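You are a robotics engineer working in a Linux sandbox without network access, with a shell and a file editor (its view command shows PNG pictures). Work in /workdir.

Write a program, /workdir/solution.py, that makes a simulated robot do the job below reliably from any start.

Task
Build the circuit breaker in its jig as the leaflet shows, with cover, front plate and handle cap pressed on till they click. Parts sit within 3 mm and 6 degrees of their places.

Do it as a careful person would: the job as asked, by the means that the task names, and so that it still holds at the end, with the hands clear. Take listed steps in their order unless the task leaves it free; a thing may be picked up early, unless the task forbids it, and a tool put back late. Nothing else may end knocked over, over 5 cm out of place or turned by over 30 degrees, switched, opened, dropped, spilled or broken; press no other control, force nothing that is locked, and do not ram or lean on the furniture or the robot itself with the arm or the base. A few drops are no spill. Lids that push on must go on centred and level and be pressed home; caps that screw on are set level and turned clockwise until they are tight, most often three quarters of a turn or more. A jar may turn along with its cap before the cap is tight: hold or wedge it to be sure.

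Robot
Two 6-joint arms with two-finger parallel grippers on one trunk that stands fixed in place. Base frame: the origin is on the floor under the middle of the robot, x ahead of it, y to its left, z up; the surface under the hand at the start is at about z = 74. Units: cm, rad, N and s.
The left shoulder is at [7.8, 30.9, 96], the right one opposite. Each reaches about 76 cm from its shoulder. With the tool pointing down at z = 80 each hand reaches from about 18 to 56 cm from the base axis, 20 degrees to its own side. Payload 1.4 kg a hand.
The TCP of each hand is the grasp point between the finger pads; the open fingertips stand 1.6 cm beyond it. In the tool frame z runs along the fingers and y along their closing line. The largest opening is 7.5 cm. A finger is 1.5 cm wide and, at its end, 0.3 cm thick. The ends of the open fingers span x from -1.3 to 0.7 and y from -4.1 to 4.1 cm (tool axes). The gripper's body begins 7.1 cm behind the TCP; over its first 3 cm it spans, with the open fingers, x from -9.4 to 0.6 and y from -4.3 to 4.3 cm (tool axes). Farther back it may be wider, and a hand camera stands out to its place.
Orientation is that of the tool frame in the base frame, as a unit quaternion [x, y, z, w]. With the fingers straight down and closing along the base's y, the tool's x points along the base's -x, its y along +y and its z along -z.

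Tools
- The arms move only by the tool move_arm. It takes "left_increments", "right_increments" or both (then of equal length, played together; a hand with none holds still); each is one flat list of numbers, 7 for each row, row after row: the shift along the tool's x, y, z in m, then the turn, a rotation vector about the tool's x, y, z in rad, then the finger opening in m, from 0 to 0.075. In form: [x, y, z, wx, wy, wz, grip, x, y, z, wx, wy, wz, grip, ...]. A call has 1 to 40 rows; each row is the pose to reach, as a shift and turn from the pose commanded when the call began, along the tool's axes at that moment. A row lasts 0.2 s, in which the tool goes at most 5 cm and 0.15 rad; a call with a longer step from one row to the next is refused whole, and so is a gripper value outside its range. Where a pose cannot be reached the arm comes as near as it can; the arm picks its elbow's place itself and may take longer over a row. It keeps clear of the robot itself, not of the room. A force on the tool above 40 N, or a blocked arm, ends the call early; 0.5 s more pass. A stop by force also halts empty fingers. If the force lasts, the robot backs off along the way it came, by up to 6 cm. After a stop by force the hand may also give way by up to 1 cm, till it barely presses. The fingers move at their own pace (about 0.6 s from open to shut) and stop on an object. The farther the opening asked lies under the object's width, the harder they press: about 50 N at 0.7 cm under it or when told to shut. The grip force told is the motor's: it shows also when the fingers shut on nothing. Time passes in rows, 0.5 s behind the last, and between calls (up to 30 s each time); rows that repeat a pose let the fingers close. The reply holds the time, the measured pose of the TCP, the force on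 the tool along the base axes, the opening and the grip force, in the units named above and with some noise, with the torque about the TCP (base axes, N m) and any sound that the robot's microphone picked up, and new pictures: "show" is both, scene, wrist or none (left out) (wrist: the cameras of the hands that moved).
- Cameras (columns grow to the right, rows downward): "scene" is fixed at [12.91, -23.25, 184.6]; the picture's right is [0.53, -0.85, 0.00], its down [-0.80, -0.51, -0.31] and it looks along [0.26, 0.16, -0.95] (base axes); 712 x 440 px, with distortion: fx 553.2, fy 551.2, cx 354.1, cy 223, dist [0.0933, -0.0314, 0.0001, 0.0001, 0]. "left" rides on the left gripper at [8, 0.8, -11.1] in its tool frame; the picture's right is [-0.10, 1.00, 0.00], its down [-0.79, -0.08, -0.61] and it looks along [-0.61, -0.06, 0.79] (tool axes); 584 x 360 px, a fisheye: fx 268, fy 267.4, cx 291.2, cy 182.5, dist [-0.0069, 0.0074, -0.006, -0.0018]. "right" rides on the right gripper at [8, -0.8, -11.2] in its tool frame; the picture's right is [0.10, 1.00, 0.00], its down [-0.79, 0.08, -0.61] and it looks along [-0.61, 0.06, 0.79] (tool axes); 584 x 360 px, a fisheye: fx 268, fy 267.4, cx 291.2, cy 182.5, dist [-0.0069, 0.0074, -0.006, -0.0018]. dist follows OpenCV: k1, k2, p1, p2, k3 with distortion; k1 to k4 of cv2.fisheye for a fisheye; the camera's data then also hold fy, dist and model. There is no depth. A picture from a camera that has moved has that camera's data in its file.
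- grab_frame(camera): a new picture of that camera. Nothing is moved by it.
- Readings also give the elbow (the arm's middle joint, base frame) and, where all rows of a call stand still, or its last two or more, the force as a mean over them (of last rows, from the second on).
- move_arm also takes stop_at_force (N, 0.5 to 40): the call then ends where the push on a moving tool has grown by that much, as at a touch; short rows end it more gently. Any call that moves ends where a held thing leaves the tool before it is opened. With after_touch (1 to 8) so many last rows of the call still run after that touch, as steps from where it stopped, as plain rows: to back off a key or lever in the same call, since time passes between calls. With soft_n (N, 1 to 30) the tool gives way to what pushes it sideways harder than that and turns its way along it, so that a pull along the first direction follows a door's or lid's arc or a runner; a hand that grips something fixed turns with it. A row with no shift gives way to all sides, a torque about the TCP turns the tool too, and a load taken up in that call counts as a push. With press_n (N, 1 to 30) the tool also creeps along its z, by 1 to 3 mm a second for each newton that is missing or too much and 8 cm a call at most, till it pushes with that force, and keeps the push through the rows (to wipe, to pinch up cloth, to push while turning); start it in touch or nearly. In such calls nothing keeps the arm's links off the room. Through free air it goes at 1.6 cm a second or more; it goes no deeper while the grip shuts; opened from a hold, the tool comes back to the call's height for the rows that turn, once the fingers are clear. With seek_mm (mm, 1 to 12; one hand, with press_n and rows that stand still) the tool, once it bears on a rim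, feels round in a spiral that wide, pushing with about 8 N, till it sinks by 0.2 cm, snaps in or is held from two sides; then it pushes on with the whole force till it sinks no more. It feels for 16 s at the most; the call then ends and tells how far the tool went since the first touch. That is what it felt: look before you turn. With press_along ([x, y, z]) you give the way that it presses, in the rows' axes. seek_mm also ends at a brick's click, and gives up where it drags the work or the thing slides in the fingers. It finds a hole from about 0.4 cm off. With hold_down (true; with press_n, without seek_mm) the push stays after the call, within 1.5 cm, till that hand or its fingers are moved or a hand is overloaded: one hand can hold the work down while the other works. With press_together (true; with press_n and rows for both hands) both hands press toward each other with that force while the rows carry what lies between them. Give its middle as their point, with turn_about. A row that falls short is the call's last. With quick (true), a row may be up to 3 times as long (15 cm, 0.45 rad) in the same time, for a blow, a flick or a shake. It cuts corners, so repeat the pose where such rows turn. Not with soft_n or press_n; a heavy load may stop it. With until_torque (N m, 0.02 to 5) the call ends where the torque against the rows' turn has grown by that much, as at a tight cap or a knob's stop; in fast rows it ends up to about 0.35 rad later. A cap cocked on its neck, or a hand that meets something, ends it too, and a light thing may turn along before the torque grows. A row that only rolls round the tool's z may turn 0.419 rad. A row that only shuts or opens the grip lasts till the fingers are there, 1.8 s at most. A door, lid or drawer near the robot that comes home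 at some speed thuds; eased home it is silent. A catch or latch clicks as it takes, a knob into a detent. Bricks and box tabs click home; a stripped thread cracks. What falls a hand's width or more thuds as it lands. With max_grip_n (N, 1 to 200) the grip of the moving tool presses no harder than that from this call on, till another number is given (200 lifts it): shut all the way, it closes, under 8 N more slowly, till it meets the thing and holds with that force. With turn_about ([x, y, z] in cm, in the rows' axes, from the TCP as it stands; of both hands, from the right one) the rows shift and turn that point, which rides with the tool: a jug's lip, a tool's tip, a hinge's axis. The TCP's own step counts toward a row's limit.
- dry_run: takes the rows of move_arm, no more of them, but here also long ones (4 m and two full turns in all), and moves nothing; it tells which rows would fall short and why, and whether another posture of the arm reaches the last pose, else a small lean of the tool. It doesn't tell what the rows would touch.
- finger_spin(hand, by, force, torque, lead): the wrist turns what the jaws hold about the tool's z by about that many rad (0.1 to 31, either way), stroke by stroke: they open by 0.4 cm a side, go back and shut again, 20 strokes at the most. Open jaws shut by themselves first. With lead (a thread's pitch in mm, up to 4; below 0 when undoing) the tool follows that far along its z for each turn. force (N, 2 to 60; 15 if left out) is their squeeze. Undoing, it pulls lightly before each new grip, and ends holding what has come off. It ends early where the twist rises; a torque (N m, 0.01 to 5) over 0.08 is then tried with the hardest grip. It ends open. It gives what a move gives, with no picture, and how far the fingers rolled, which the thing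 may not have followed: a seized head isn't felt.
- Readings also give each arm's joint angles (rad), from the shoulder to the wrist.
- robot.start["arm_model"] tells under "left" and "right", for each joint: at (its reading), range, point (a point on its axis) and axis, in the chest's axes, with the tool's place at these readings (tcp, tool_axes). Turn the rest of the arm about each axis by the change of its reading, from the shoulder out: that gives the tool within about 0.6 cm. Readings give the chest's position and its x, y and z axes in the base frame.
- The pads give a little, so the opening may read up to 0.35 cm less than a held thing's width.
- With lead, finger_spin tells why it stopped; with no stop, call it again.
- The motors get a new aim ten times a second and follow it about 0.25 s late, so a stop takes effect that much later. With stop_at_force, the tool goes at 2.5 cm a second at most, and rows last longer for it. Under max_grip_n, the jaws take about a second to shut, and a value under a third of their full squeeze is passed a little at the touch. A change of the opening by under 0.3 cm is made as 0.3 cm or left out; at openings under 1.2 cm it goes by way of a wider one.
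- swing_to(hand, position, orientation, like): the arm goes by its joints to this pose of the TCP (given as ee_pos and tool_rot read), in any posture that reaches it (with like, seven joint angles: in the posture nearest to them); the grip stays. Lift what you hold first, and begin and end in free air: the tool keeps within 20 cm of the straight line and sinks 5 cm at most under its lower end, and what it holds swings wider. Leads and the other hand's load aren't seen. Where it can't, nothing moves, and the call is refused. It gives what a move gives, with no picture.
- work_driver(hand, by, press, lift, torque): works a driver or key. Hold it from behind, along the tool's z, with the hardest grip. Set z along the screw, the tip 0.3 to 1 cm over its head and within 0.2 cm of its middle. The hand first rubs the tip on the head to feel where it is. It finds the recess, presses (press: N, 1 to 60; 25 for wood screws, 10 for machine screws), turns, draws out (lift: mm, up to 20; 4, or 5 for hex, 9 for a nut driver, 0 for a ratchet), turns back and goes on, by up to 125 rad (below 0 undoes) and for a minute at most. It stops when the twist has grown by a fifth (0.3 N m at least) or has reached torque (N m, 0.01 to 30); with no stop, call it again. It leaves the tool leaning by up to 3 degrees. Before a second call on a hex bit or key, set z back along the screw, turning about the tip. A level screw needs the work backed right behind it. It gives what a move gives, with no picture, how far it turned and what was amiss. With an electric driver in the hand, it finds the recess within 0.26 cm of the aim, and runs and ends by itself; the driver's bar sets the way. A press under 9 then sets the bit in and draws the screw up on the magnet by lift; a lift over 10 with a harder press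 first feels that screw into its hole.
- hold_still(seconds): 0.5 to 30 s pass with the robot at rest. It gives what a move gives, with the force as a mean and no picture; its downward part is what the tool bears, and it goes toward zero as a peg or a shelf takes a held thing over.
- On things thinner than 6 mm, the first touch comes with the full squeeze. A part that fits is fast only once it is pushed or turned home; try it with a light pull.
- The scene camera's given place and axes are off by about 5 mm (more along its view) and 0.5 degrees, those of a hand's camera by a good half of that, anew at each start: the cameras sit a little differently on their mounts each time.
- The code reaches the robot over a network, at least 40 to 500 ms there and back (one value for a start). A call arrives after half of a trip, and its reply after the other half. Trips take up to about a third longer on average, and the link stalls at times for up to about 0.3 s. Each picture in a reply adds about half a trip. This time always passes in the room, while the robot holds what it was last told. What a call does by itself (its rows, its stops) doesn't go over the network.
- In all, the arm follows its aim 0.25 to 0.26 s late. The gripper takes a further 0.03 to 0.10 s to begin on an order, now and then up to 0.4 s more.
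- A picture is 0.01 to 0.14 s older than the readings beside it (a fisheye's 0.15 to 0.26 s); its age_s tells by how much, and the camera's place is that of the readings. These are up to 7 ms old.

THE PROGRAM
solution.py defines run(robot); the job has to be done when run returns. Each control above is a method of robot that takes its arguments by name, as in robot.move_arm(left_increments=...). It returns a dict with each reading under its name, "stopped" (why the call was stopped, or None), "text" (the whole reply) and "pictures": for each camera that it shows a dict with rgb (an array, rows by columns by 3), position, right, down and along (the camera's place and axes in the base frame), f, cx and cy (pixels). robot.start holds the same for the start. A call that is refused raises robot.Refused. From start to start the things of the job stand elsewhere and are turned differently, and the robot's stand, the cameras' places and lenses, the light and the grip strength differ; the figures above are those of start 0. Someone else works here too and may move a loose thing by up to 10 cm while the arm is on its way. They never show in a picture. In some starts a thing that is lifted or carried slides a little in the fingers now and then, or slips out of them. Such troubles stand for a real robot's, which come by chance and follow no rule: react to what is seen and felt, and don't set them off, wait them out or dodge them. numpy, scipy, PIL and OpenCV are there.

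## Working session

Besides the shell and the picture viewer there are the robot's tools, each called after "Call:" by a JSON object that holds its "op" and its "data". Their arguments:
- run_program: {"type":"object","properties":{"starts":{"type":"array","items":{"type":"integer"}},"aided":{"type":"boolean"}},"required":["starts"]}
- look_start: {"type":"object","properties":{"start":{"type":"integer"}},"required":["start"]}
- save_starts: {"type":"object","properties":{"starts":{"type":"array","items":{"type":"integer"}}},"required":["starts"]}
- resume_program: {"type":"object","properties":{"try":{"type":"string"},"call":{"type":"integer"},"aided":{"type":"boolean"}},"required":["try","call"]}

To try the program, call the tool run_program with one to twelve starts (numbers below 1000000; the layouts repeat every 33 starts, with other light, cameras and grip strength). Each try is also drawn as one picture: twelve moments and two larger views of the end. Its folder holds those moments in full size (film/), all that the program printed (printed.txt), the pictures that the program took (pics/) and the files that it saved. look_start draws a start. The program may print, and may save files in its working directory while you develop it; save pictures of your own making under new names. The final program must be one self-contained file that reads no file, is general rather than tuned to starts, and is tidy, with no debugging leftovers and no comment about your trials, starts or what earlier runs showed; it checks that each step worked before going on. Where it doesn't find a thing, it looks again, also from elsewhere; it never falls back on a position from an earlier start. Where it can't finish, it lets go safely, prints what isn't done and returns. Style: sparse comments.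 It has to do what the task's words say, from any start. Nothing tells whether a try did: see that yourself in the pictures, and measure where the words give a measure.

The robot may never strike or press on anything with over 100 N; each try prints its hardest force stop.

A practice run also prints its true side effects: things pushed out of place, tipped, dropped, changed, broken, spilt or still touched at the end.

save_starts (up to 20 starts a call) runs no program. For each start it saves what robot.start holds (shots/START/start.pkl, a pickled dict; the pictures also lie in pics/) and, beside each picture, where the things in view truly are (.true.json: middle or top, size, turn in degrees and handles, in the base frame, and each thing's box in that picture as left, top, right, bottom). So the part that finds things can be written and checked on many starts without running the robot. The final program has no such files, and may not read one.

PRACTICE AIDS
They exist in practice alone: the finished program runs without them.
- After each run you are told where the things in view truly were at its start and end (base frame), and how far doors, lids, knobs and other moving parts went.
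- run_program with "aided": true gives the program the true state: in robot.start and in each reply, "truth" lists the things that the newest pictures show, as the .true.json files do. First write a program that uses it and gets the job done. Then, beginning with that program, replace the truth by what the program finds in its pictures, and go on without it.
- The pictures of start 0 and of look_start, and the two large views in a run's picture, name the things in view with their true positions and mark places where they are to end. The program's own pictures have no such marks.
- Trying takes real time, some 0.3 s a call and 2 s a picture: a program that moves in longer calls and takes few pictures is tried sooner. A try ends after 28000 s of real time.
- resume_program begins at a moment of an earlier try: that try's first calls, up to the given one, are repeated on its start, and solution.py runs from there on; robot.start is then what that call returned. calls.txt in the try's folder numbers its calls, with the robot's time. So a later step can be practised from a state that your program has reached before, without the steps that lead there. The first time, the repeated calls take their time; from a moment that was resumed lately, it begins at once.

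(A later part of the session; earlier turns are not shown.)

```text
truly, at the start (base frame, cm): fixed contact middle [55.6, 3.2, 75.7], turned 94.0 degrees; splitter pack middle [25.0, 1.9, 76.0], turned 19.0 degrees; trip unit middle [58.6, -49.0, 76.2], turned -96.0 degrees; fixed contact middle [57.5, 13.9, 75.7], turned -93.0 degrees; splitter pack middle [46.6, 7.1, 76.0], turned -41.0 degrees; trip unit middle [26.3, -22.9, 76.2], turned -112.0 degrees; fixed contact middle [54.4, -9.2, 75.7], turned 9.0 degrees; splitter pack middle [51.6, 23.9, 76.0], turned 168.0 degrees; trip unit middle [55.2, -22.5, 76.2], turned 63.0 degrees; contact crossbar middle [32.7, -4.1, 75.3], turned 81.0 degrees; toggle mechanism middle [27.8, 20.3, 77.8], turned 0.0 degrees; alarm switch middle [52.2, -32.8, 75.1], turned 55.0 degrees; shunt release middle [51.3, -43.7, 75.1], turned 25.0 degrees; phase barrier middle [36.1, 14.0, 77.3], turned 0.0 degrees; phase barrier middle [38.7, 14.0, 77.3], turned 0.0 degrees; phase barrier middle [41.3, 14.0, 77.3], turned 0.0 degrees
truly, at the end (base frame, cm): fixed contact middle [45.2, -16.6, 77.0], turned -90.0 degrees; trip unit middle [34.6, -23.4, 77.5], turned -90.0 degrees; fixed contact middle [45.2, -23.4, 77.0], turned -90.0 degrees; trip unit middle [34.5, -19.9, 77.5], turned -90.0 degrees; trip unit middle [34.6, -16.6, 77.5], turned -91.0 degrees; toggle mechanism middle [39.8, -19.9, 79.0], turned -89.0 degrees; phase barrier middle [50.1, -21.7, 78.0], turned -90.0 degrees; phase barrier middle [50.1, -18.3, 78.0], turned -90.0 degrees; phase barrier middle [29.9, -18.3, 78.0], turned 90.0 degrees; phase barrier middle [29.9, -21.7, 78.0], turned -90.0 degrees; vented cover middle [40.0, -20.0, 79.3],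 turned -90.0 degrees; front plate middle [40.0, -20.0, 81.1], turned -90.0 degrees; handle cap middle [40.0, -19.9, 83.1], turned -90.0 degrees; breaker case middle [40.0, -20.0, 76.2], turned -90.0 degrees
109 TROUBLE the fixed contact was dropped
295 TROUBLE the trip unit was dropped
355 TROUBLE the toggle mechanism was dropped
443 TROUBLE the shunt release was dropped
484 TROUBLE the front plate was dropped
545 TROUBLE the handle cap was dropped
607 TROUBLE the phase barrier was dropped
680 TROUBLE the phase barrier was dropped
748 TROUBLE the phase barrier was dropped
The circuit breaker is built.
calls 870 pictures 252 real 2892 cpu 346 MB 279

start 7: the program ran to its end; ended at 3605 s after 1139 calls; force stops 0; side effects: mccb handle is still touched; picture: runs/026_start7/film.png
truly, at the start (base frame, cm): fixed contact middle [56.2, 13.1, 75.7], turned -123.0 degrees; splitter pack middle [65.7, 14.7, 76.0], turned -61.0 degrees; trip unit middle [58.8, -25.5, 76.2], turned 126.0 degrees; fixed contact middle [42.1, 14.3, 75.7], turned -28.0 degrees; splitter pack middle [28.2, 16.5, 76.0], turned -98.0 degrees; trip unit middle [50.8, -34.3, 76.2], turned 126.0 degrees; fixed contact middle [64.7, 29.4, 75.7], turned -180.0 degrees; splitter pack middle [46.5, 5.4, 76.0], turned -163.0 degrees; trip unit middle [49.4, -23.8, 76.2], turned -105.0 degrees; contact crossbar middle [29.9, -4.9, 75.3], turned -111.0 degrees; toggle mechanism middle [61.6, -5.3, 77.8], turned -30.0 degrees; alarm switch middle [59.7, -11.8, 75.1], turned -27.0 degrees; shunt release middle [52.3, -45.0, 75.1], turned -73.0 degrees; phase barrier middle [41.1, 24.0, 77.3], turned 0.0 degrees; phase barrier middle [43.7, 24.0, 77.3], turned 0.0 degrees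; phase barrier middle [46.3, 24.0, 77.3], turned 0.0 degrees
truly, at the end (base frame, cm): fixed contact middle [50.2, -13.5, 77.0], turned -90.0 degrees; trip unit middle [39.6, -6.7, 77.5], turned -90.0 degrees; fixed contact middle [50.2, -10.0, 77.0], turned -89.0 degrees; trip unit middle [39.6, -9.9, 77.5], turned -90.0 degrees; fixed contact middle [50.2, -6.6, 77.0], turned -90.0 degrees; trip unit middle [39.6, -13.4, 77.5], turned -90.0 degrees; contact crossbar middle [46.7, -10.1, 77.5], turned -90.0 degrees; toggle mechanism middle [57.9, -6.2, 76.3], turned -79.0 degrees; phase barrier middle [41.1, 24.0, 77.3], turned 0.0 degrees; phase barrier middle [43.8, 24.0, 77.3], turned 0.0 degrees; phase barrier middle [46.3, 24.0, 77.3], turned 0.0 degrees; phase barrier middle [48.9, 24.0, 77.3], turned 0.0 degrees; vented cover middle [45.0, -10.0, 79.3], turned -90.0 degrees; front plate middle [45.0, -10.0, 81.1], turned -90.0 degrees; handle cap middle [53.2, 17.8, 96.2], turned 114.0 degrees; breaker case middle [45.0, -10.0, 76.2], turned -90.0 degrees
48 TROUBLE the fixed contact was dropped
118 TROUBLE the fixed contact was dropped
145 TROUBLE the fixed contact slipped out of the fingers
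253 TROUBLE the splitter pack was dropped
341 TROUBLE the trip unit was dropped
360 TROUBLE the trip unit is not in its place
402 TROUBLE the trip unit was dropped
503 TROUBLE the toggle mechanism was dropped
536 TROUBLE the toggle mechanism slipped out of the fingers
557 TROUBLE it cannot be taken hold of where it lies
579 TROUBLE it cannot be taken hold of where it lies
599 TROUBLE it cannot be taken hold of where it lies
619 TROUBLE it cannot be taken hold of where it lies
639 TROUBLE it cannot be taken hold of where it lies
659 TROUBLE it cannot be taken hold of where it lies
679 TROUBLE it cannot be taken hold of where it lies
GAVE UP toggle mechanism it cannot be taken hold of where it lies
740 TROUBLE the alarm switch was dropped
878 TROUBLE the handle cap does not go in
881 TROUBLE the right hand does not get where it should
884 TROUBLE the right hand does not get where it should
913 TROUBLE the handle cap was dropped
1014 TROUBLE the handle cap does not go in
1018 TROUBLE the spot for the handle cap is not free
1022 TROUBLE the right hand does not get where it should
1105 TROUBLE the handle cap does not go in
1111 TROUBLE the spot for the handle cap is not free
GAVE UP handle cap the spot for the handle cap is not free
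Stopped: the spot for the handle cap is not free. Not fitted: phase barrier, phase barrier, phase barrier, phase barrier.
While clearing away: the spot for the handle cap is not free
While clearing away: the spot for the handle cap is not free
While clearing away: the spot for the handle cap is not free
While clearing away: the spot for the handle cap is not free
calls 1139 pictures 330 real 5268 cpu 1369 MB 286

start 9: the program ran to its end; ended at 1157 s after 479 calls; force stops 0; side effects: none; picture: runs/026_start9/film.png
truly, at the start (base frame, cm): fixed contact middle [60.0, 4.3, 75.7], turned -130.0 degrees; splitter pack middle [43.2, 19.6, 76.0], turned -28.0 degrees; trip unit middle [44.6, -36.3, 76.2], turned -19.0 degrees; fixed contact middle [38.5, 12.0, 75.7], turned 17.0 degrees; splitter pack middle [31.1, -7.5, 76.0], turned -151.0 degrees; trip unit middle [53.4, -33.5, 76.2], turned -119.0 degrees; fixed contact middle [59.4, 34.5, 75.7], turned 61.0 degrees; splitter pack middle [37.0, 38.2, 76.0], turned -136.0 degrees; trip unit middle [53.7, -19.3, 76.2], turned 87.0 degrees; contact crossbar middle [28.9, 7.5, 75.3], turned 92.0 degrees; toggle mechanism middle [51.4, 9.2, 77.8], turned -13.0 degrees; alarm switch middle [52.8, -27.0, 75.1], turned 35.0 degrees; shunt release middle [64.7, -35.2, 75.1], turned 145.0 degrees; phase barrier middle [41.1, 29.0, 77.3], turned 0.0 degrees; phase barrier middle [43.7, 29.0, 77.3], turned 0.0 degrees; phase barrier middle [46.3, 29.0, 77.3], turned 0.0 degrees
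truly, at the end (base frame, cm): fixed contact middle [50.2, -8.4, 77.0], turned -90.0 degrees; splitter pack middle [49.6, -1.5, 77.8], turned -90.0 degrees; trip unit middle [39.5, -5.1, 77.5], turned -90.0 degrees; fixed contact middle [50.2, -5.0, 77.0], turned -90.0 degrees; splitter pack middle [49.6, -5.0, 77.8], turned -90.0 degrees; trip unit middle [38.1, -14.6, 76.8], turned -102.0 degrees; fixed contact middle [50.1, -1.6, 77.0], turned -90.0 degrees; splitter pack middle [49.6, -8.5, 77.8], turned 90.0 degrees; trip unit middle [53.7, -19.3, 76.2], turned 87.0 degrees; contact crossbar middle [28.9, 7.5, 75.3], turned 92.0 degrees; toggle mechanism middle [51.4, 9.2, 77.8], turned -13.0 degrees; alarm switch middle [52.8, -27.0, 75.1], turned 35.0 degrees; shunt release middle [64.7, -35.2, 75.1], turned 145.0 degrees; phase barrier middle [41.1, 29.0, 77.3], turned 0.0 degrees; phase barrier middle [43.7, 29.0, 77.3], turned 0.0 degrees; phase barrier middle [46.3, 29.0, 77.3], turned 0.0 degrees
48 TROUBLE the fixed contact was dropped
106 TROUBLE the fixed contact was dropped
148 TROUBLE the fixed contact was dropped
204 TROUBLE the splitter pack is not where it was
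245 TROUBLE the splitter pack was dropped
301 TROUBLE the splitter pack was dropped
373 TROUBLE the trip unit was dropped
435 TROUBLE the trip unit lies askew in the jig, out of reach of the fingers
478 TROUBLE the trip unit lies askew in the jig, out of reach of the fingers
478 TROUBLE the trip unit lies askew in the jig, out of reach of the fingers
478 TROUBLE the trip unit lies askew in the jig, out of reach of the fingers
478 TROUBLE the trip unit lies askew in the jig, out of reach of the fingers
478 TROUBLE the trip unit lies askew in the jig, out of reach of the fingers
478 TROUBLE the trip unit lies askew in the jig, out of reach of the fingers
478 TROUBLE the trip unit lies askew in the jig, out of reach of the fingers
GAVE UP trip unit the trip unit lies askew in the jig, out of reach of the fingers
478 TROUBLE the trip unit lies askew in the jig, out of reach of the fingers
478 TROUBLE the trip unit lies askew in the jig, out of reach of the fingers
478 TROUBLE the trip unit lies askew in the jig, out of reach of the fingers
478 TROUBLE the trip unit lies askew in the jig, out of reach of the fingers
478 TROUBLE the trip unit lies askew in the jig, out of reach of the fingers
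478 TROUBLE the trip unit lies askew in the jig, out of reach of the fingers
478 TROUBLE the trip unit lies askew in the jig, out of reach of the fingers
478 TROUBLE the trip unit lies askew in the jig, out of reach of the fingers
478 TROUBLE the trip unit lies askew in the jig, out of reach of the fingers
GAVE UP trip unit the trip unit lies askew in the jig, out of reach of the fingers
Stopped: the trip unit lies askew in the jig, out of reach of the fingers. Not fitted: contact crossbar, toggle mechanism, cover, alarm switch, shunt release, front plate, handle cap, phase barrier, phase barrier, phase barrier, phase barrier.
calls 479 pictures 155 real 1474 cpu 188 MB 252

start 11: the program ran to its end; ended at 298 s after 123 calls; force stops 0; side effects: none; picture: runs/026_start11/film.png
truly, at the start (base frame, cm): fixed contact middle [60.7, 0.3, 75.7], turned -38.0 degrees; splitter pack middle [68.1, 1.3, 76.0], turned 155.0 degrees; trip unit middle [33.7, -32.5, 76.2], turned -180.0 degrees; fixed contact middle [62.9, 9.3, 75.7], turned 116.0 degrees; splitter pack middle [46.4, 24.0, 76.0], turned -163.0 degrees; trip unit middle [59.3, -35.2, 76.2], turned -60.0 degrees; fixed contact middle [39.5, -2.8, 75.7], turned -79.0 degrees; splitter pack middle [61.3, -18.8, 76.0], turned -84.0 degrees; trip unit middle [46.9, -49.6, 76.2], turned -150.0 degrees; contact crossbar middle [50.7, -3.4, 75.3], turned 26.0 degrees; toggle mechanism middle [36.0, -21.1, 77.8], turned -160.0 degrees; alarm switch middle [50.4, -56.9, 75.1], turned -2.0 degrees; shunt release middle [64.4, -28.0, 75.1], turned 20.0 degrees; phase barrier middle [46.1, 14.0, 77.3], turned 0.0 degrees; phase barrier middle [48.7, 14.0, 77.3], turned 0.0 degrees;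 phase barrier middle [51.3, 14.0, 77.3], turned 0.0 degrees
truly, at the end (base frame, cm): fixed contact middle [60.7, 0.3, 75.7], turned -38.0 degrees; splitter pack middle [68.1, 1.3, 76.0], turned 155.0 degrees; trip unit middle [33.7, -32.5, 76.2], turned -180.0 degrees; fixed contact middle [44.8, -9.5, 75.7], turned -106.0 degrees; splitter pack middle [46.4, 24.0, 76.0], turned -163.0 degrees; trip unit middle [59.3, -35.2, 76.2], turned -60.0 degrees; fixed contact middle [55.1, -20.1, 77.0], turned -90.0 degrees; splitter pack middle [61.3, -18.8, 76.0], turned -84.0 degrees; trip unit middle [46.9, -49.6, 76.2], turned -150.0 degrees; contact crossbar middle [50.7, -3.4, 75.3], turned 26.0 degrees; toggle mechanism middle [36.0, -21.1, 77.8], turned -160.0 degrees; alarm switch middle [50.4, -56.9, 75.1], turned -2.0 degrees; shunt release middle [64.4, -28.0, 75.1], turned 20.0 degrees; phase barrier middle [46.1, 14.0, 77.3], turned 0.0 degrees; phase barrier middle [48.7, 14.0, 77.3], turned 0.0 degrees; phase barrier middle [51.3, 14.0, 77.3], turned 0.0 degrees
91 TROUBLE the fixed contact sits badly in the fingers
106 TROUBLE the fixed contact was dropped
122 TROUBLE the fixed contact lies askew in the jig, out of reach of the fingers
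122 TROUBLE the fixed contact lies askew in the jig, out of reach of the fingers
122 TROUBLE the fixed contact lies askew in the jig, out of reach of the fingers
122 TROUBLE the fixed contact lies askew in the jig, out of reach of the fingers
122 TROUBLE the fixed contact lies askew in the jig, out of reach of the fingers
122 TROUBLE the fixed contact lies askew in the jig, out of reach of the fingers
122 TROUBLE the fixed contact lies askew in the jig, out of reach of the fingers
GAVE UP fixed contact the fixed contact lies askew in the jig, out of reach of the fingers
122 TROUBLE the fixed contact lies askew in the jig, out of reach of the fingers
122 TROUBLE the fixed contact lies askew in the jig, out of reach of the fingers
122 TROUBLE the fixed contact lies askew in the jig, out of reach of the fingers
122 TROUBLE the fixed contact lies askew in the jig, out of reach of the fingers
122 TROUBLE the fixed contact lies askew in the jig, out of reach of the fingers
122 TROUBLE the fixed contact lies askew in the jig, out of reach of the fingers
122 TROUBLE the fixed contact lies askew in the jig, out of reach of the fingers
122 TROUBLE the fixed contact lies askew in the jig, out of reach of the fingers
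122 TROUBLE the fixed contact lies askew in the jig, out of reach of the fingers
GAVE UP fixed contact the fixed contact lies askew in the jig, out of reach of the fingers
Stopped: the fixed contact lies askew in the jig, out of reach of the fingers. Not fitted: splitter pack, splitter pack, splitter pack, trip unit, trip unit, trip unit, contact crossbar, toggle mechanism, cover, alarm switch, shunt release, front plate, handle cap, phase barrier, phase barrier, phase barrier, phase barrier.
calls 123 pictures 39 real 573 cpu 72 MB 245

start 14: the program ran to its end; ended at 493 s after 213 calls; force stops 0; side effects: none; picture: runs/026_start14/film.png
truly, at the start (base frame, cm): fixed contact middle [51.1, -0.2, 75.7], turned -28.0 degrees; splitter pack middle [55.7, -12.1, 76.0], turned 72.0 degrees; trip unit middle [55.9, -40.4, 76.2], turned 79.0 degrees; fixed contact middle [26.2, -9.2, 75.7], turned 24.0 degrees; splitter pack middle [55.0, 20.3, 76.0], turned -40.0 degrees; trip unit middle [46.8, -38.1, 76.2], turned -104.0 degrees; fixed contact middle [39.1, -1.6, 75.7], turned -44.0 degrees; splitter pack middle [40.2, 5.9, 76.0], turned 43.0 degrees; trip unit middle [50.2, -28.2, 76.2], turned 149.0 degrees; contact crossbar middle [28.4, 1.2, 75.3], turned 46.0 degrees; toggle mechanism middle [27.0, 11.9, 77.8], turned 143.0 degrees; alarm switch middle [25.8, -15.7, 75.1], turned -146.0 degrees; shunt release middle [50.5, -52.7, 75.1], turned -12.0 degrees; phase barrier middle [36.1, 19.0, 77.3], turned 0.0 degrees; phase barrier middle [38.7, 19.0, 77.3], turned 0.0 degrees; phase barrier middle [41.3, 19.0, 77.3], turned 0.0 degrees
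truly, at the end (base frame, cm): fixed contact middle [45.2, -18.5, 77.0], turned -90.0 degrees; splitter pack middle [44.7, -18.4, 77.8], turned -89.0 degrees; trip unit middle [55.9, -40.4, 76.2], turned 79.0 degrees; fixed contact middle [45.2, -11.7, 77.0], turned -90.0 degrees; splitter pack middle [44.7, -11.7, 77.8], turned -90.0 degrees; trip unit middle [34.6, -15.1, 77.5], turned -91.0 degrees; fixed contact middle [45.2, -15.1, 77.0], turned -90.0 degrees; splitter pack middle [44.7, -15.1, 77.8], turned -91.0 degrees; trip unit middle [40.1, -16.0, 79.0], turned -90.0 degrees; contact crossbar middle [28.4, 1.2, 75.3], turned 46.0 degrees; toggle mechanism middle [27.0, 11.9, 77.8], turned 143.0 degrees; alarm switch middle [25.8, -15.7, 75.1], turned -146.0 degrees; shunt release middle [50.5, -52.7, 75.1], turned -12.0 degrees; vented cover middle [33.7, -32.5, 76.6], turned -89.0 degrees; front plate middle [29.0, -49.5, 74.6], turned -4.0 degrees
66 TROUBLE the fixed contact was dropped
192 TROUBLE the trip unit was dropped
212 TROUBLE the trip unit lies askew in the jig, out of reach of the fingers
212 TROUBLE the trip unit lies askew in the jig, out of reach of the fingers
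212 TROUBLE the trip unit lies askew in the jig, out of reach of the fingers
212 TROUBLE the trip unit lies askew in the jig, out of reach of the fingers
212 TROUBLE the trip unit lies askew in the jig, out of reach of the fingers
212 TROUBLE the trip unit lies askew in the jig, out of reach of the fingers
212 TROUBLE the trip unit lies askew in the jig, out of reach of the fingers
212 TROUBLE the trip unit lies askew in the jig, out of reach of the fingers
GAVE UP trip unit the trip unit lies askew in the jig, out of reach of the fingers
212 TROUBLE the trip unit lies askew in the jig, out of reach of the fingers
212 TROUBLE the trip unit lies askew in the jig, out of reach of the fingers
212 TROUBLE the trip unit lies askew in the jig, out of reach of the fingers
212 TROUBLE the trip unit lies askew in the jig, out of reach of the fingers
212 TROUBLE the trip unit lies askew in the jig, out of reach of the fingers
212 TROUBLE the trip unit lies askew in the jig, out of reach of the fingers
212 TROUBLE the trip unit lies askew in the jig, out of reach of the fingers
212 TROUBLE the trip unit lies askew in the jig, out of reach of the fingers
212 TROUBLE the trip unit lies askew in the jig, out of reach of the fingers
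GAVE UP trip unit the trip unit lies askew in the jig, out of reach of the fingers
Stopped: the trip unit lies askew in the jig, out of reach of the fingers. Not fitted: contact crossbar, toggle mechanism, cover, alarm switch, shunt release, front plate, handle cap, phase barrier, phase barrier, phase barrier, phase barrier.
calls 213 pictures 67 real 767 cpu 81 MB 253

start 19: the program ran to its end; ended at 2234 s after 1024 calls; force stops 1, the hardest at 45 N; side effects: mccb barrier2 is still touched; picture: runs/026_start19/film.png
truly, at the start (base frame, cm): fixed contact middle [50.9, 33.0, 75.7], turned -142.0 degrees; splitter pack middle [23.6, -3.0, 76.0], turned 0.0 degrees; trip unit middle [53.8, -34.7, 76.2], turned -15.0 degrees; fixed contact middle [41.3, 18.5, 75.7], turned 177.0 degrees; splitter pack middle [31.0, 39.3, 76.0], turned -158.0 degrees; trip unit middle [41.1, -29.3, 76.2], turned 131.0 degrees; fixed contact middle [54.1, 24.3, 75.7], turned -51.0 degrees; splitter pack middle [24.1, 10.9, 76.0], turned -178.0 degrees; trip unit middle [49.3, -23.3, 76.2], turned 157.0 degrees; contact crossbar middle [42.6, 42.6, 75.3], turned 79.0 degrees; toggle mechanism middle [36.9, 17.0, 77.8], turned -6.0 degrees; alarm switch middle [27.2, -11.5, 75.1], turned -150.0 degrees; shunt release middle [54.5, -43.4, 75.1], turned 116.0 degrees; phase barrier middle [36.1, 29.0, 77.3], turned 0.0 degrees; phase barrier middle [38.7, 29.0, 77.3], turned 0.0 degrees; phase barrier middle [41.3, 29.0, 77.3], turned 0.0 degrees
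truly, at the end (base frame, cm): fixed contact middle [45.2, -8.4, 77.0], turned -90.0 degrees; trip unit middle [34.6, -5.0, 77.5], turned -90.0 degrees; fixed contact middle [45.2, -1.6, 77.0], turned -90.0 degrees; trip unit middle [34.6, -1.7, 77.5], turned -90.0 degrees; fixed contact middle [45.2, -5.0, 77.0], turned -89.0 degrees; trip unit middle [34.6, -8.5, 77.5], turned -90.0 degrees; phase barrier middle [44.8, 12.8, 74.2], turned 145.0 degrees; phase barrier middle [50.1, -3.3, 78.0], turned -90.0 degrees; phase barrier middle [45.2, 13.4, 84.7], turned -77.0 degrees; phase barrier middle [50.1, -6.6, 78.0], turned -90.0 degrees; vented cover middle [40.0, -5.0, 79.3], turned -90.0 degrees; front plate middle [40.0, -5.0, 81.1], turned -89.0 degrees; handle cap middle [39.9, -5.0, 83.1], turned -90.0 degrees; breaker case middle [40.0, -5.0, 76.2], turned -90.0 degrees; leaflet middle [69.6, -12.6, 87.3], turned -87.0 degrees
81 TROUBLE the fixed contact was dropped
165 TROUBLE the fixed contact was dropped
182 TROUBLE the fixed contact is not where it was
336 TROUBLE the contact crossbar was dropped
388 TROUBLE the toggle mechanism was dropped
484 TROUBLE the shunt release was dropped
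531 TROUBLE the shunt release is not where it was
589 TROUBLE the front plate was dropped
641 TROUBLE something stands next to the handle cap
669 TROUBLE the handle cap was dropped
742 TROUBLE the phase barrier was dropped
859 TROUBLE the phase barrier was dropped
917 TROUBLE the fingers do not get down round the phase barrier
930 TROUBLE the fingers do not get down round the phase barrier
937 TROUBLE the spot for the phase barrier is not free
952 TROUBLE the left hand does not get where it should
955 TROUBLE the left hand does not get where it should
970 TROUBLE the left hand does not get where it should
973 TROUBLE the left hand does not get where it should
988 TROUBLE the left hand does not get where it should
991 TROUBLE the left hand does not get where it should
GAVE UP phase barrier the left hand does not get where it should
994 TROUBLE the left hand does not get where it should
997 TROUBLE the left hand does not get where it should
1012 TROUBLE the left hand does not get where it should
1015 TROUBLE the left hand does not get where it should
1015 TROUBLE a move was refused: row 1 steps farther than a row can; nothing moved
1015 TROUBLE a move was refused: row 1 steps farther than a row can; nothing moved
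1015 TROUBLE a move was refused: row 1 steps farther than a row can; nothing moved
1015 TROUBLE a move was refused: row 1 steps farther than a row can; nothing moved
1015 TROUBLE a move was refused: row 1 steps farther than a row can; nothing moved
GAVE UP phase barrier a move was refused: row 1 steps farther than a row can; nothing moved
Stopped: a move was refused: row 1 steps farther than a row can; nothing moved. Not fitted: .
While clearing away: a move was refused: row 1 steps farther than a row can; nothing moved
While clearing away: a move was refused: row 1 steps farther than a row can; nothing moved
While clearing away: a move was refused: row 1 steps farther than a row can; nothing moved
While clearing away: a move was refused: row 1 steps farther than a row can; nothing moved
The circuit breaker is built.
calls 1015 pictures 295 real 2910 cpu 325 MB 306

start 22: the program ran to its end; ended at 2527 s after 930 calls; force stops 0; side effects: none; picture: runs/026_start22/film.png
truly, at the start (base frame, cm): fixed contact middle [34.9, -5.8, 75.7], turned 171.0 degrees; splitter pack middle [53.4, 11.4, 76.0], turned -82.0 degrees; trip unit middle [65.4, -13.3, 76.2], turned -23.0 degrees; fixed contact middle [65.2, -2.7, 75.7], turned 133.0 degrees; splitter pack middle [57.0, 17.4, 76.0], turned -176.0 degrees; trip unit middle [50.2, -46.4, 76.2], turned -32.0 degrees; fixed contact middle [65.1, 5.3, 75.7], turned 40.0 degrees; splitter pack middle [58.9, 11.2, 76.0], turned 7.0 degrees; trip unit middle [61.8, -42.1, 76.2], turned 131.0 degrees; contact crossbar middle [42.1, 13.1, 75.3], turned 128.0 degrees; toggle mechanism middle [51.4, 41.7, 77.8], turned 144.0 degrees; alarm switch middle [62.3, -22.8, 75.1], turned -153.0 degrees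; shunt release middle [44.7, -32.0, 75.1], turned 91.0 degrees; phase barrier middle [46.1, 29.0, 77.3], turned 0.0 degrees; phase barrier middle [48.7, 29.0, 77.3], turned 0.0 degrees; phase barrier middle [51.3, 29.0, 77.3], turned 0.0 degrees
truly, at the end (base frame, cm): fixed contact middle [55.2, -5.0, 77.0], turned -90.0 degrees; trip unit middle [44.6, -1.6, 77.5], turned -90.0 degrees; fixed contact middle [55.2, -1.6, 77.0], turned -90.0 degrees; trip unit middle [44.6, -4.9, 77.5], turned -90.0 degrees; fixed contact middle [55.2, -8.4, 77.0], turned -90.0 degrees; trip unit middle [44.5, -8.4, 77.5], turned -90.0 degrees; toggle mechanism middle [49.7, -5.1, 79.0], turned -90.0 degrees; phase barrier middle [60.1, -6.7, 78.0], turned -90.0 degrees; phase barrier middle [40.0, -3.3, 78.0], turned 90.0 degrees; phase barrier middle [60.1, -3.3, 78.0], turned -90.0 degrees; phase barrier middle [40.0, -6.7, 78.0], turned 90.0 degrees; vented cover middle [50.0, -5.0, 79.3], turned -90.0 degrees; front plate middle [50.0, -5.0, 81.1], turned -89.0 degrees; handle cap middle [50.0, -5.1, 83.1], turned 90.0 degrees
124 TROUBLE the fixed contact was dropped
248 TROUBLE the splitter pack was dropped
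267 TROUBLE something stands next to the splitter pack
370 TROUBLE the trip unit was dropped
438 TROUBLE the trip unit was dropped
566 TROUBLE the toggle mechanism slipped out of the fingers
652 TROUBLE the cover slipped out of the fingers
677 TROUBLE the cover was dropped
The circuit breaker is built.
calls 930 pictures 251 real 3053 cpu 376 MB 348

start 26: the program ran to its end; ended at 1468 s after 648 calls; force stops 0; side effects: none; picture: runs/026_start26/film.png
truly, at the start (base frame, cm): fixed contact middle [43.0, 1.6, 75.7], turned -83.0 degrees; splitter pack middle [43.6, -25.3, 76.0], turned -141.0 degrees; trip unit middle [51.9, -22.1, 76.2], turned -95.0 degrees; fixed contact middle [39.8, 8.8, 75.7], turned 19.0 degrees; splitter pack middle [45.6, 6.7, 76.0], turned 169.0 degrees; trip unit middle [43.8, -33.1, 76.2], turned 44.0 degrees; fixed contact middle [25.5, -12.3, 75.7], turned -149.0 degrees; splitter pack middle [52.7, 8.9, 76.0], turned -17.0 degrees; trip unit middle [32.6, -54.3, 76.2], turned 172.0 degrees; contact crossbar middle [29.8, 5.7, 75.3], turned -23.0 degrees; toggle mechanism middle [36.8, 32.5, 77.8], turned -116.0 degrees; alarm switch middle [39.6, -49.1, 75.1], turned -170.0 degrees; shunt release middle [52.6, -45.2, 75.1], turned 95.0 degrees; phase barrier middle [36.1, 24.0, 77.3], turned 0.0 degrees; phase barrier middle [38.7, 24.0, 77.3], turned 0.0 degrees; phase barrier middle [41.3, 24.0, 77.3], turned 0.0 degrees
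truly, at the end (base frame, cm): fixed contact middle [45.2, -10.1, 77.0], turned -90.0 degrees; trip unit middle [34.6, -6.7, 77.5], turned -90.0 degrees; fixed contact middle [45.2, -6.7, 77.0], turned -90.0 degrees; trip unit middle [34.6, -13.5, 77.5], turned -90.0 degrees; fixed contact middle [45.2, -13.4, 77.0], turned -89.0 degrees; trip unit middle [34.5, -10.1, 77.5], turned -90.0 degrees; phase barrier middle [50.1, -11.7, 78.0], turned -90.0 degrees; phase barrier middle [30.0, -8.3, 78.0], turned 90.0 degrees; phase barrier middle [30.0, -11.8, 78.0], turned 90.0 degrees; phase barrier middle [50.1, -8.3, 78.0], turned -90.0 degrees; vented cover middle [40.0, -10.0, 79.3], turned -90.0 degrees; front plate middle [40.0, -10.0, 81.1], turned -90.0 degrees; handle cap middle [40.0, -10.0, 83.1], turned 91.0 degrees
73 TROUBLE the fixed contact was dropped
100 TROUBLE the fixed contact sits badly in the fingers
246 TROUBLE the trip unit was dropped
265 TROUBLE the trip unit is not where it was
371 TROUBLE the cover was dropped
415 TROUBLE the alarm switch was dropped
458 TROUBLE the shunt release was dropped
The circuit breaker is built.
calls 648 pictures 184 real 1935 cpu 182 MB 285

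start 30: the program ran to its end; ended at 3625 s after 1327 calls; force stops 0; side effects: none; picture: runs/026_start30/film.png
truly, at the start (base frame, cm): fixed contact middle [59.2, 5.6, 75.7], turned -19.0 degrees; splitter pack middle [63.0, -28.6, 76.0], turned 112.0 degrees; trip unit middle [63.1, -34.9, 76.2], turned -165.0 degrees; fixed contact middle [35.6, -19.2, 75.7], turned 119.0 degrees; splitter pack middle [36.9, 4.5, 76.0], turned -109.0 degrees; trip unit middle [52.4, -49.0, 76.2], turned 165.0 degrees; fixed contact middle [58.2, -1.9, 75.7], turned 180.0 degrees; splitter pack middle [37.4, 26.1, 76.0], turned -42.0 degrees; trip unit middle [61.7, -45.2, 76.2], turned -98.0 degrees; contact crossbar middle [36.0, -8.2, 75.3], turned -71.0 degrees; toggle mechanism middle [61.5, 19.1, 77.8], turned -89.0 degrees; alarm switch middle [33.4, -24.7, 75.1], turned 121.0 degrees; shunt release middle [37.0, -41.8, 75.1], turned 3.0 degrees; phase barrier middle [46.1, 19.0, 77.3], turned 0.0 degrees; phase barrier middle [48.7, 19.0, 77.3], turned 0.0 degrees; phase barrier middle [51.3, 19.0, 77.3], turned 0.0 degrees
truly, at the end (base frame, cm): fixed contact middle [55.2, -18.4, 77.0], turned -90.0 degrees; trip unit middle [44.5, -18.3, 77.5], turned -90.0 degrees; fixed contact middle [55.2, -14.9, 77.0], turned -90.0 degrees; trip unit middle [44.5, -15.0, 77.5], turned -90.0 degrees; fixed contact middle [55.2, -11.5, 77.0], turned -90.0 degrees; trip unit middle [44.6, -11.5, 77.5], turned -90.0 degrees; phase barrier middle [40.0, -16.7, 78.0], turned 90.0 degrees; phase barrier middle [60.1, -16.6, 78.0], turned -90.0 degrees; phase barrier middle [60.1, -13.2, 78.0], turned -90.0 degrees; phase barrier middle [40.0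, -13.3, 78.0], turned -90.0 degrees; vented cover middle [50.0, -15.0, 79.3], turned -90.0 degrees; front plate middle [50.0, -15.0, 81.1], turned -90.0 degrees; handle cap middle [50.0, -15.0, 83.1], turned 91.0 degrees
105 TROUBLE the fixed contact was dropped
176 TROUBLE the splitter pack was dropped
349 TROUBLE the spot for the toggle mechanism is not free
371 TROUBLE the toggle mechanism was dropped
436 TROUBLE the cover was dropped
452 TROUBLE the cover is not in its place
580 TROUBLE the shunt release was dropped
676 TROUBLE the handle cap was dropped
718 TROUBLE the phase barrier was dropped
847 TROUBLE the phase barrier does not go in
856 TROUBLE the phase barrier sits badly in the fingers
860 TROUBLE the right hand does not get where it should
875 TROUBLE the right hand does not get where it should
992 TROUBLE the phase barrier was dropped
1119 TROUBLE the phase barrier does not go in
1237 TROUBLE the phase barrier was dropped
1261 TROUBLE the right hand does not get where it should
1270 TROUBLE the right hand does not get where it should
The circuit breaker is built.
calls 1327 pictures 369 real 4614 cpu 375 MB 277
```

```bash
cd /workdir; show(){ echo "== $1"; awk -v a=$2 -v b=$3 '$1>=a && $1<=b' runs/026_start$1/say.txt | grep -v "rehearsed\|solved\|MARK\|still there" | uniq | cut -c1-330; }; show 11 104 122; show 9 370 436; show 14 190 212
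```

```text
== 11
104    held 0.79 [-0.05  0.05 -0.06] [-0.03 -0.26  0.22] bias 0.31
106 DROPPED fixed contact 7 10 [ 53.83 -13.29  84.87]
106 TROUBLE the fixed contact was dropped
112    looked; missing []
114    jig 0.77 839 [ 0.01 -0.11  0.04] [ 0.28  0.01 -0.05]
114    sits 0.91 82
114    off [ 0.16 -3.45 -0.08] [ 0.19 -0.98 -0.29] misfit 887.1
116    jig 0.74 974 [ 0.08 -0.19 -0.03] [-0.18 -0.13 -0.09]
116    sits 0.32 57
118    jig 0.76 1005 [ 0.04  0.15 -0.03] [ 0.01 -0.25  0.21]
118    sits 0.43 30
122    jig 0.77 964 [-0.2  -0.17 -0.1 ] [ 0.16  0.13 -0.09]
122    sits 0.51 31
122    off [ 1.32 -1.4  -2.62] [-10.11  -2.48   9.72] misfit 481.7
122 TROUBLE the fixed contact lies askew in the jig, out of reach of the fingers
122 GAVE UP fixed contact the fixed contact lies askew in the jig, out of reach of the fingers
122 TROUBLE the fixed contact lies askew in the jig, out of reach of the fingers
122 GAVE UP fixed contact the fixed contact lies askew in the jig, out of reach of the fingers
== 9
370    grip 2.89 of 3.02
371    held 0.79 [-0.04 -0.02 -0.03] [ 0.13  0.15 -0.33] bias -0.13
373 DROPPED trip unit 12 15 [42.27 -3.96 86.7 ]
373 TROUBLE the trip unit was dropped
379    looked; missing []
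381    jig 0.74 993 [-0.06  0.09 -0.03] [-0.2   0.17  0.22]
381    sits 0.87 35
381    off [ 0.04 -3.38 -0.01] [-0.53  2.55  1.27] misfit 791.1
383    jig 0.76 487 [ 0.14 -0.11 -0.02] [-0.38  0.18 -0.06]
383    sits 0.12 173
385    jig 0.65 1023 [ 0.01  0.08 -0.01] [ 0.02 -0.05  0.23]
385    sits 0.07 214
388    jig 0.64 1005 [-0.11  0.02 -0.06] [ 0.03 -0.06  0.  ]
388    sits 0.77 72
388    off [-0.08 -3.49  0.2 ] [-0.47  1.22 -0.27] misfit 1200.8
390    jig 0.70 1109 [-0.03 -0.02 -0.1 ] [-0.08 -0.09 -0.12]
390    sits 0.88 134
390    off [-0.06 -3.46  0.18] [0.18 0.88 0.01] misfit 1456.2
392    jig 0.69 698 [ 0.11  0.17 -0.07] [-0.07  0.06  0.13]
392    sits 0.71 90
392    off [-0.05 -3.45  0.19] [-0.41  0.06 -0.09] misfit 1583.2
392 trip unit [ 32.25 -30.5   74.  ] trip [40. -5.] Ry0/0>[ 32. -31.]=1.4
397    at [-0.01 -0.05 -0.01] [-0.15 -0.16  0.09] [-0.7  0.8  1.3]
398    grip 2.92 of 3.02
399    held 0.92 [ 0.02 -0.03  0.13] [-0.02  0.15  0.11] bias -0.37
402    still 0.83 of 0.83
403    down [-0.   -0.1   0.21] [-1.2  0.1  9.3]
406 trip unit [-5.46  3.4   1.31] trip [ 32. -31.] Ry0/0d1.0=2.3
409    sight 0.74+0.78 [ 0.09 -0.23 -0.25] -0.2
410    at [0.06 0.08 0.04] [ 0.14  0.16 -0.  ] [ 0.4 -0.1  1.7]
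411    grip 2.89 of 3.02
412    held 0.80 [-0.    0.01 -0.08] [-0.02 -0.01  0.06] bias -0.08
415    jig 0.75 910 [ 0.01 -0.07 -0.02] [ 0.25  0.15 -0.03]
415    still 0.87 of 0.87
416    peck [ 0.05 -0.05  1.57] [-0.06 -0.26  0.03] 1.41 [ 0.2  0.7 -0.5] False
417    peck [ 0.06 -0.06  0.97] [-0.17 -0.15  0.03] 0.89 [ 0.7  0.7 -0.4] False
417    aim [-0. -0.] through 0.99 drop 1.19
417    end [ 0.07 -0.14  0.95]
421    jig 0.75 1040 [-0.09  0.03  0.03] [0.17 0.15 0.17]
421    sits 0.90 186
421    off [-0.01 -0.04 -0.03] [-0.16  1.01 -0.13] misfit 1.2
421    jig 0.74 1049 [-0.09  0.05  0.01] [0.16 0.16 0.17]
421    GONE? trip unit [-5.46 -0.05  1.31] 0.08 200
424    jig 0.77 1039 [-0.03  0.01  0.02] [-0.35 -0.07  0.07]
424    sits 0.32 262
426    jig 0.72 670 [ 0.1  -0.08  0.02] [-0.04  0.04  0.02]
426    sits 0.37 196
428    jig 0.68 1067 [ 0.02  0.07 -0.02] [0.06 0.03 0.19]
428    sits 0.82 100
428    off [ 0.07  3.26 -0.06] [-1.89  0.27 -0.45] misfit 769.5
431    jig 0.56 1016 [-0.13 -0.01 -0.05] [0.24 0.02 0.04]
431    sits 0.79 70
431    off [0.05 3.28 0.02] [-0.94  0.13  0.06] misfit 1108.2
433    jig 0.69 1087 [-0.04 -0.07 -0.05] [-0.04 -0.11 -0.06]
433    sits 0.19 27
435    jig 0.60 661 [0.11 0.15 0.03] [ 0.36 -0.09  0.21]
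435    sits 0.55 40
435    off [-0.03  3.32  0.18] [-1.46  0.21 -0.48] misfit 1330.3
435 TROUBLE the trip unit lies askew in the jig, out of reach of the fingers
435 trip unit [ 47.5  -34.    74.01] trip [40. -2.] Rx1/0>[ 48. -34.]=2.7
== 14
190    held 0.74 [-0.08  0.03 -0.  ] [-0.03  0.14 -0.18] bias -0.20
192 DROPPED trip unit 19 21 [ 35.3  -12.25  87.33]
192 TROUBLE the trip unit was dropped
198    looked; missing []
200    jig 0.68 1023 [-0.05  0.09 -0.01] [-0.03  0.3   0.26]
200    sits 0.97 24
200    off [ 0.04 -3.38  0.12] [ 0.03 -0.85 -0.66] misfit 769.1
202    jig 0.60 525 [ 0.12 -0.08 -0.03] [-0.03  0.31 -0.26]
202    sits 0.14 162
204    jig 0.62 1060 [0.   0.16 0.  ] [ 0.12 -0.12 -0.05]
204    sits 0.55 276
204    off [-0.04 -3.39  0.23] [ 0.46 -1.19 -0.15] misfit 1175.6
208    jig 0.60 1036 [-0.1   0.04 -0.03] [ 0.06 -0.06 -0.07]
208    sits 0.83 42
208    off [-0.06 -3.41  0.26] [ 0.55 -1.31 -0.47] misfit 1381.2
210    jig 0.67 1157 [-0.11 -0.06 -0.  ] [ 0.27  0.07 -0.03]
210    sits 0.23 148
212    jig 0.58 703 [0.12 0.13 0.04] [-0.03 -0.    0.18]
212    sits 0.59 207
212    off [-0.05 -3.44  0.24] [-0.48 -1.33 -0.88] misfit 1547.4
212 TROUBLE the trip unit lies askew in the jig, out of reach of the fingers
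212 GAVE UP trip unit the trip unit lies askew in the jig, out of reach of the fingers
212 TROUBLE the trip unit lies askew in the jig, out of reach of the fingers
212 GAVE UP trip unit the trip unit lies askew in the jig, out of reach of the fingers
```

```bash
cd /workdir && show(){ echo "== $1"; awk -v a=$2 -v b=$3 '$1>=a && $1<=b' runs/026_start$1/say.txt | grep -v "rehearsed\|solved\|MARK\|still there" | uniq | cut -c1-330; }; show 1 80 139; show 4 460 515; show 4 839 888
```

```text
== 1
80    grip 1.42 of 1.48
81    held 0.81 [-0.03  0.06 -0.16] [-0.05 -0.27  0.2 ] bias 0.32
83    HEARD None stopped in row 11 (right hand): the held thing left the tool; the commanded pose is now the measured one
83 TROUBLE the fixed contact slipped out of the fingers
90    looked; missing []
92    jig 0.75 932 [-0.04  0.07  0.07] [-0.21 -0.09 -0.13]
92    sits 0.46 58
92    off [ 0.84 -0.07 -0.54] [-3.11  1.64 -2.1 ] misfit 21.8
94    jig 0.75 1198 [ 0.14 -0.15 -0.05] [ 0.2  -0.07 -0.25]
94    sits 0.46 56
94    off [ 1.31 -0.03 -1.13] [-1.25 -5.4   1.29] misfit 172.1
96    jig 0.66 1042 [-0.06  0.13  0.03] [ 0.25 -0.27  0.13]
96    sits 0.49 43
96    off [ 1.26 -0.04 -1.09] [-2.36 -4.09 -0.68] misfit 200.6
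100    jig 0.69 955 [-0.22 -0.01 -0.04] [ 0.11  0.15 -0.19]
100    sits 0.53 40
100    off [ 1.25  0.02 -1.18] [-2.09 -6.57 -1.89] misfit 265.9
100 fixed contact [31.   -9.5  74.09] fixe [ 51. -15.] Rx19/20>[31. -9.]=2.2
105    at [-0.23 -0.23 -0.9 ] [ 0.34  0.19 -0.08] [-2.4 -0.3  3.7]
106    at [-0.38 -0.29 -0.83] [ 0.41 -0.21 -0.07] [0.3 1.1 9. ]
106 TROUBLE the fingers do not get down round the fixed contact
113    looked; missing []
115    jig 0.73 926 [ 0.   -0.15  0.08] [-0.21 -0.13 -0.43]
115    sits 0.33 75
117    jig 0.74 1210 [ 0.08 -0.07 -0.04] [ 0.22  0.03 -0.2 ]
117    sits 0.27 125
119    jig 0.66 967 [-0.04  0.06  0.02] [ 0.26 -0.18  0.17]
119    sits 0.42 55
122    jig 0.70 1004 [-0.18  0.01 -0.03] [ 0.11  0.05 -0.13]
122    sits 0.39 48
122 TROUBLE the fixed contact is not in its place
129    stray fixed contact 0.64 145 [ 51.79 -14.72  78.31] [-0.94 -0.01  0.33]
129    looked; missing []
139    astray fixed contact 1.05 [ 51.76 -14.85  78.52] [-0.94  0.    0.33] | 0.19 [ 52.81 -16.48  76.  ] [ 0.23 -0.96 -0.14] | 0.45 [ 52.39 -12.7   76.43] [-0.   -0.98  0.2 ] | 0.05 [ 52.86 -16.92  76.68] [ 0.49 -0.87  0.02] | 0.08 [ 51.83 -14.01  79.83] [-0.93 -0.34  0.16] | 0.21 [ 51.87 -13.51  78.87] [-0.58 -0.78  0.25] | 1.
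139 TROUBLE its place cannot be reached
139 GAVE UP fixed contact its place cannot be reached
139 fixed contact [32. 10. 74.] fixe [60. 24.] Ly20/20>[32. 10.]=5.0
== 4
460    grip 2.92 of 2.96
461    held 0.73 [-0.02 -0.02 -0.03] [-0.11  0.14  0.2 ] bias 0.13
463 DROPPED toggle mechanism 13 14 [44.27 -5.59 86.33]
463 TROUBLE the toggle mechanism was dropped
469    looked; missing []
471    jig 0.63 615 [ 0.03 -0.08  0.03] [-0.48  0.15 -0.15]
471    sits 0.23 285
473    jig 0.56 552 [ 0.02 -0.04 -0.06] [-0.04 -0.14 -0.13]
473    sits 0.24 206
475    jig 0.57 586 [-0.07  0.12  0.01] [0.11 0.28 0.  ]
475    sits 0.19 263
478    jig 0.55 653 [-0.08  0.03 -0.  ] [ 0.23  0.46 -0.16]
478    sits 0.24 288
480    jig 0.61 376 [-0.1  0.  -0.1] [-0.35  0.05 -0.13]
480    sits 0.19 217
482    jig 0.60 509 [-0.18  0.03  0.11] [-0.05 -0.46  0.41]
482    sits 0.17 261
482 TROUBLE the toggle mechanism is not in its place
489    looked; missing ['toggle mechanism']
513    looked; missing ['toggle mechanism']
513 TROUBLE no toggle mechanism is to be seen
== 4
839    held 0.49 [ 0.02 -0.02  0.01] [ 0.01  0.02 -0.04] bias -0.11
841 DROPPED alarm switch 20 23 [46.91 -5.06 86.77]
841 TROUBLE the alarm switch was dropped
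847    looked; missing []
849    jig 0.84 861 [-0.15  0.12  0.15] [0.06 0.09 0.36]
849    host 0.88 666 [ 0.  0. -0.] [ 0.   -0.   -0.03]
849    sits 0.43 106
851    jig 0.83 688 [ 0.1  -0.09  0.05] [ 0.16  0.12 -0.03]
851    host 0.88 539 [ 0. -0.  0.] [ 0.   -0.    0.03]
851    sits 0.34 78
853    jig 0.81 1150 [-0.06  0.14  0.11] [0.08 0.07 0.17]
853    host 0.92 643 [ 0. -0.  0.] [-0.   -0.    0.04]
853    sits 0.39 103
856    jig 0.82 1237 [-0.07  0.02  0.07] [ 0.15  0.33 -0.  ]
856    host 0.91 652 [ 0. -0.  0.] [ 0.   -0.    0.04]
856    sits 0.34 103
858    jig 0.87 719 [-0.09 -0.08 -0.  ] [ 0.03 -0.04 -0.02]
858    host 0.90 618 [0. 0. 0.] [ 0.   -0.   -0.02]
858    sits 0.50 97
858    off [-0.55 -1.15  1.74] [6.05 3.04 2.4 ] misfit 175.2
860    jig 0.91 1064 [-0.02  0.12  0.16] [0.07 0.12 0.13]
860    host 0.98 565 [ 0. -0.  0.] [ 0.   -0.    0.03]
860    sits 0.31 95
860 alarm switch [ 34.75 -19.75  74.05] alar [45. -4.] Rx7/2>[ 35. -20.]=1.6
867    at [-0.06 -0.03 -0.22] [ 0.39 -0.24  0.08] [-0.1 -0.5  0.4]
868    grip 0.00 of 3.00
869 TROUBLE the fingers missed the alarm switch
875    looked; missing []
877    jig 0.85 817 [ 0.03 -0.1   0.14] [0.04 0.05 0.04]
877    host 0.88 611 [0. 0. 0.] [-0.   -0.   -0.05]
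877    sits 0.36 87
879    jig 0.86 680 [ 0.07 -0.06  0.03] [0.15 0.27 0.02]
879    host 0.92 515 [0. 0. 0.] [ 0.   -0.    0.02]
879    sits 0.48 55
879    off [ 0.07 -0.42 -0.35] [-3.4   0.88  0.89] misfit 25.4
881    jig 0.84 987 [-0.03  0.1   0.08] [0.03 0.05 0.17]
881    host 0.95 603 [ 0. -0.  0.] [-0.   -0.    0.03]
881    sits 0.34 99
884    jig 0.82 1135 [-0.07  0.    0.09] [ 0.24  0.34 -0.05]
884    host 0.95 603 [ 0. -0.  0.] [-0.   -0.    0.04]
884    sits 0.36 101
886    jig 0.89 665 [-0.04 -0.07  0.  ] [-0.04 -0.07 -0.03]
886    host 0.91 554 [0. 0. 0.] [ 0.   -0.   -0.02]
886    sits 0.29 62
888    jig 0.90 860 [0.11 0.12 0.1 ] [0.06 0.12 0.11]
888    host 0.96 550 [ 0. -0.  0.] [ 0.   -0.    0.01]
888    sits 0.26 81
888 TROUBLE the alarm switch lies askew in the jig, out of reach of the fingers
888 GAVE UP alarm switch the alarm switch lies askew in the jig, out of reach of the fingers
```

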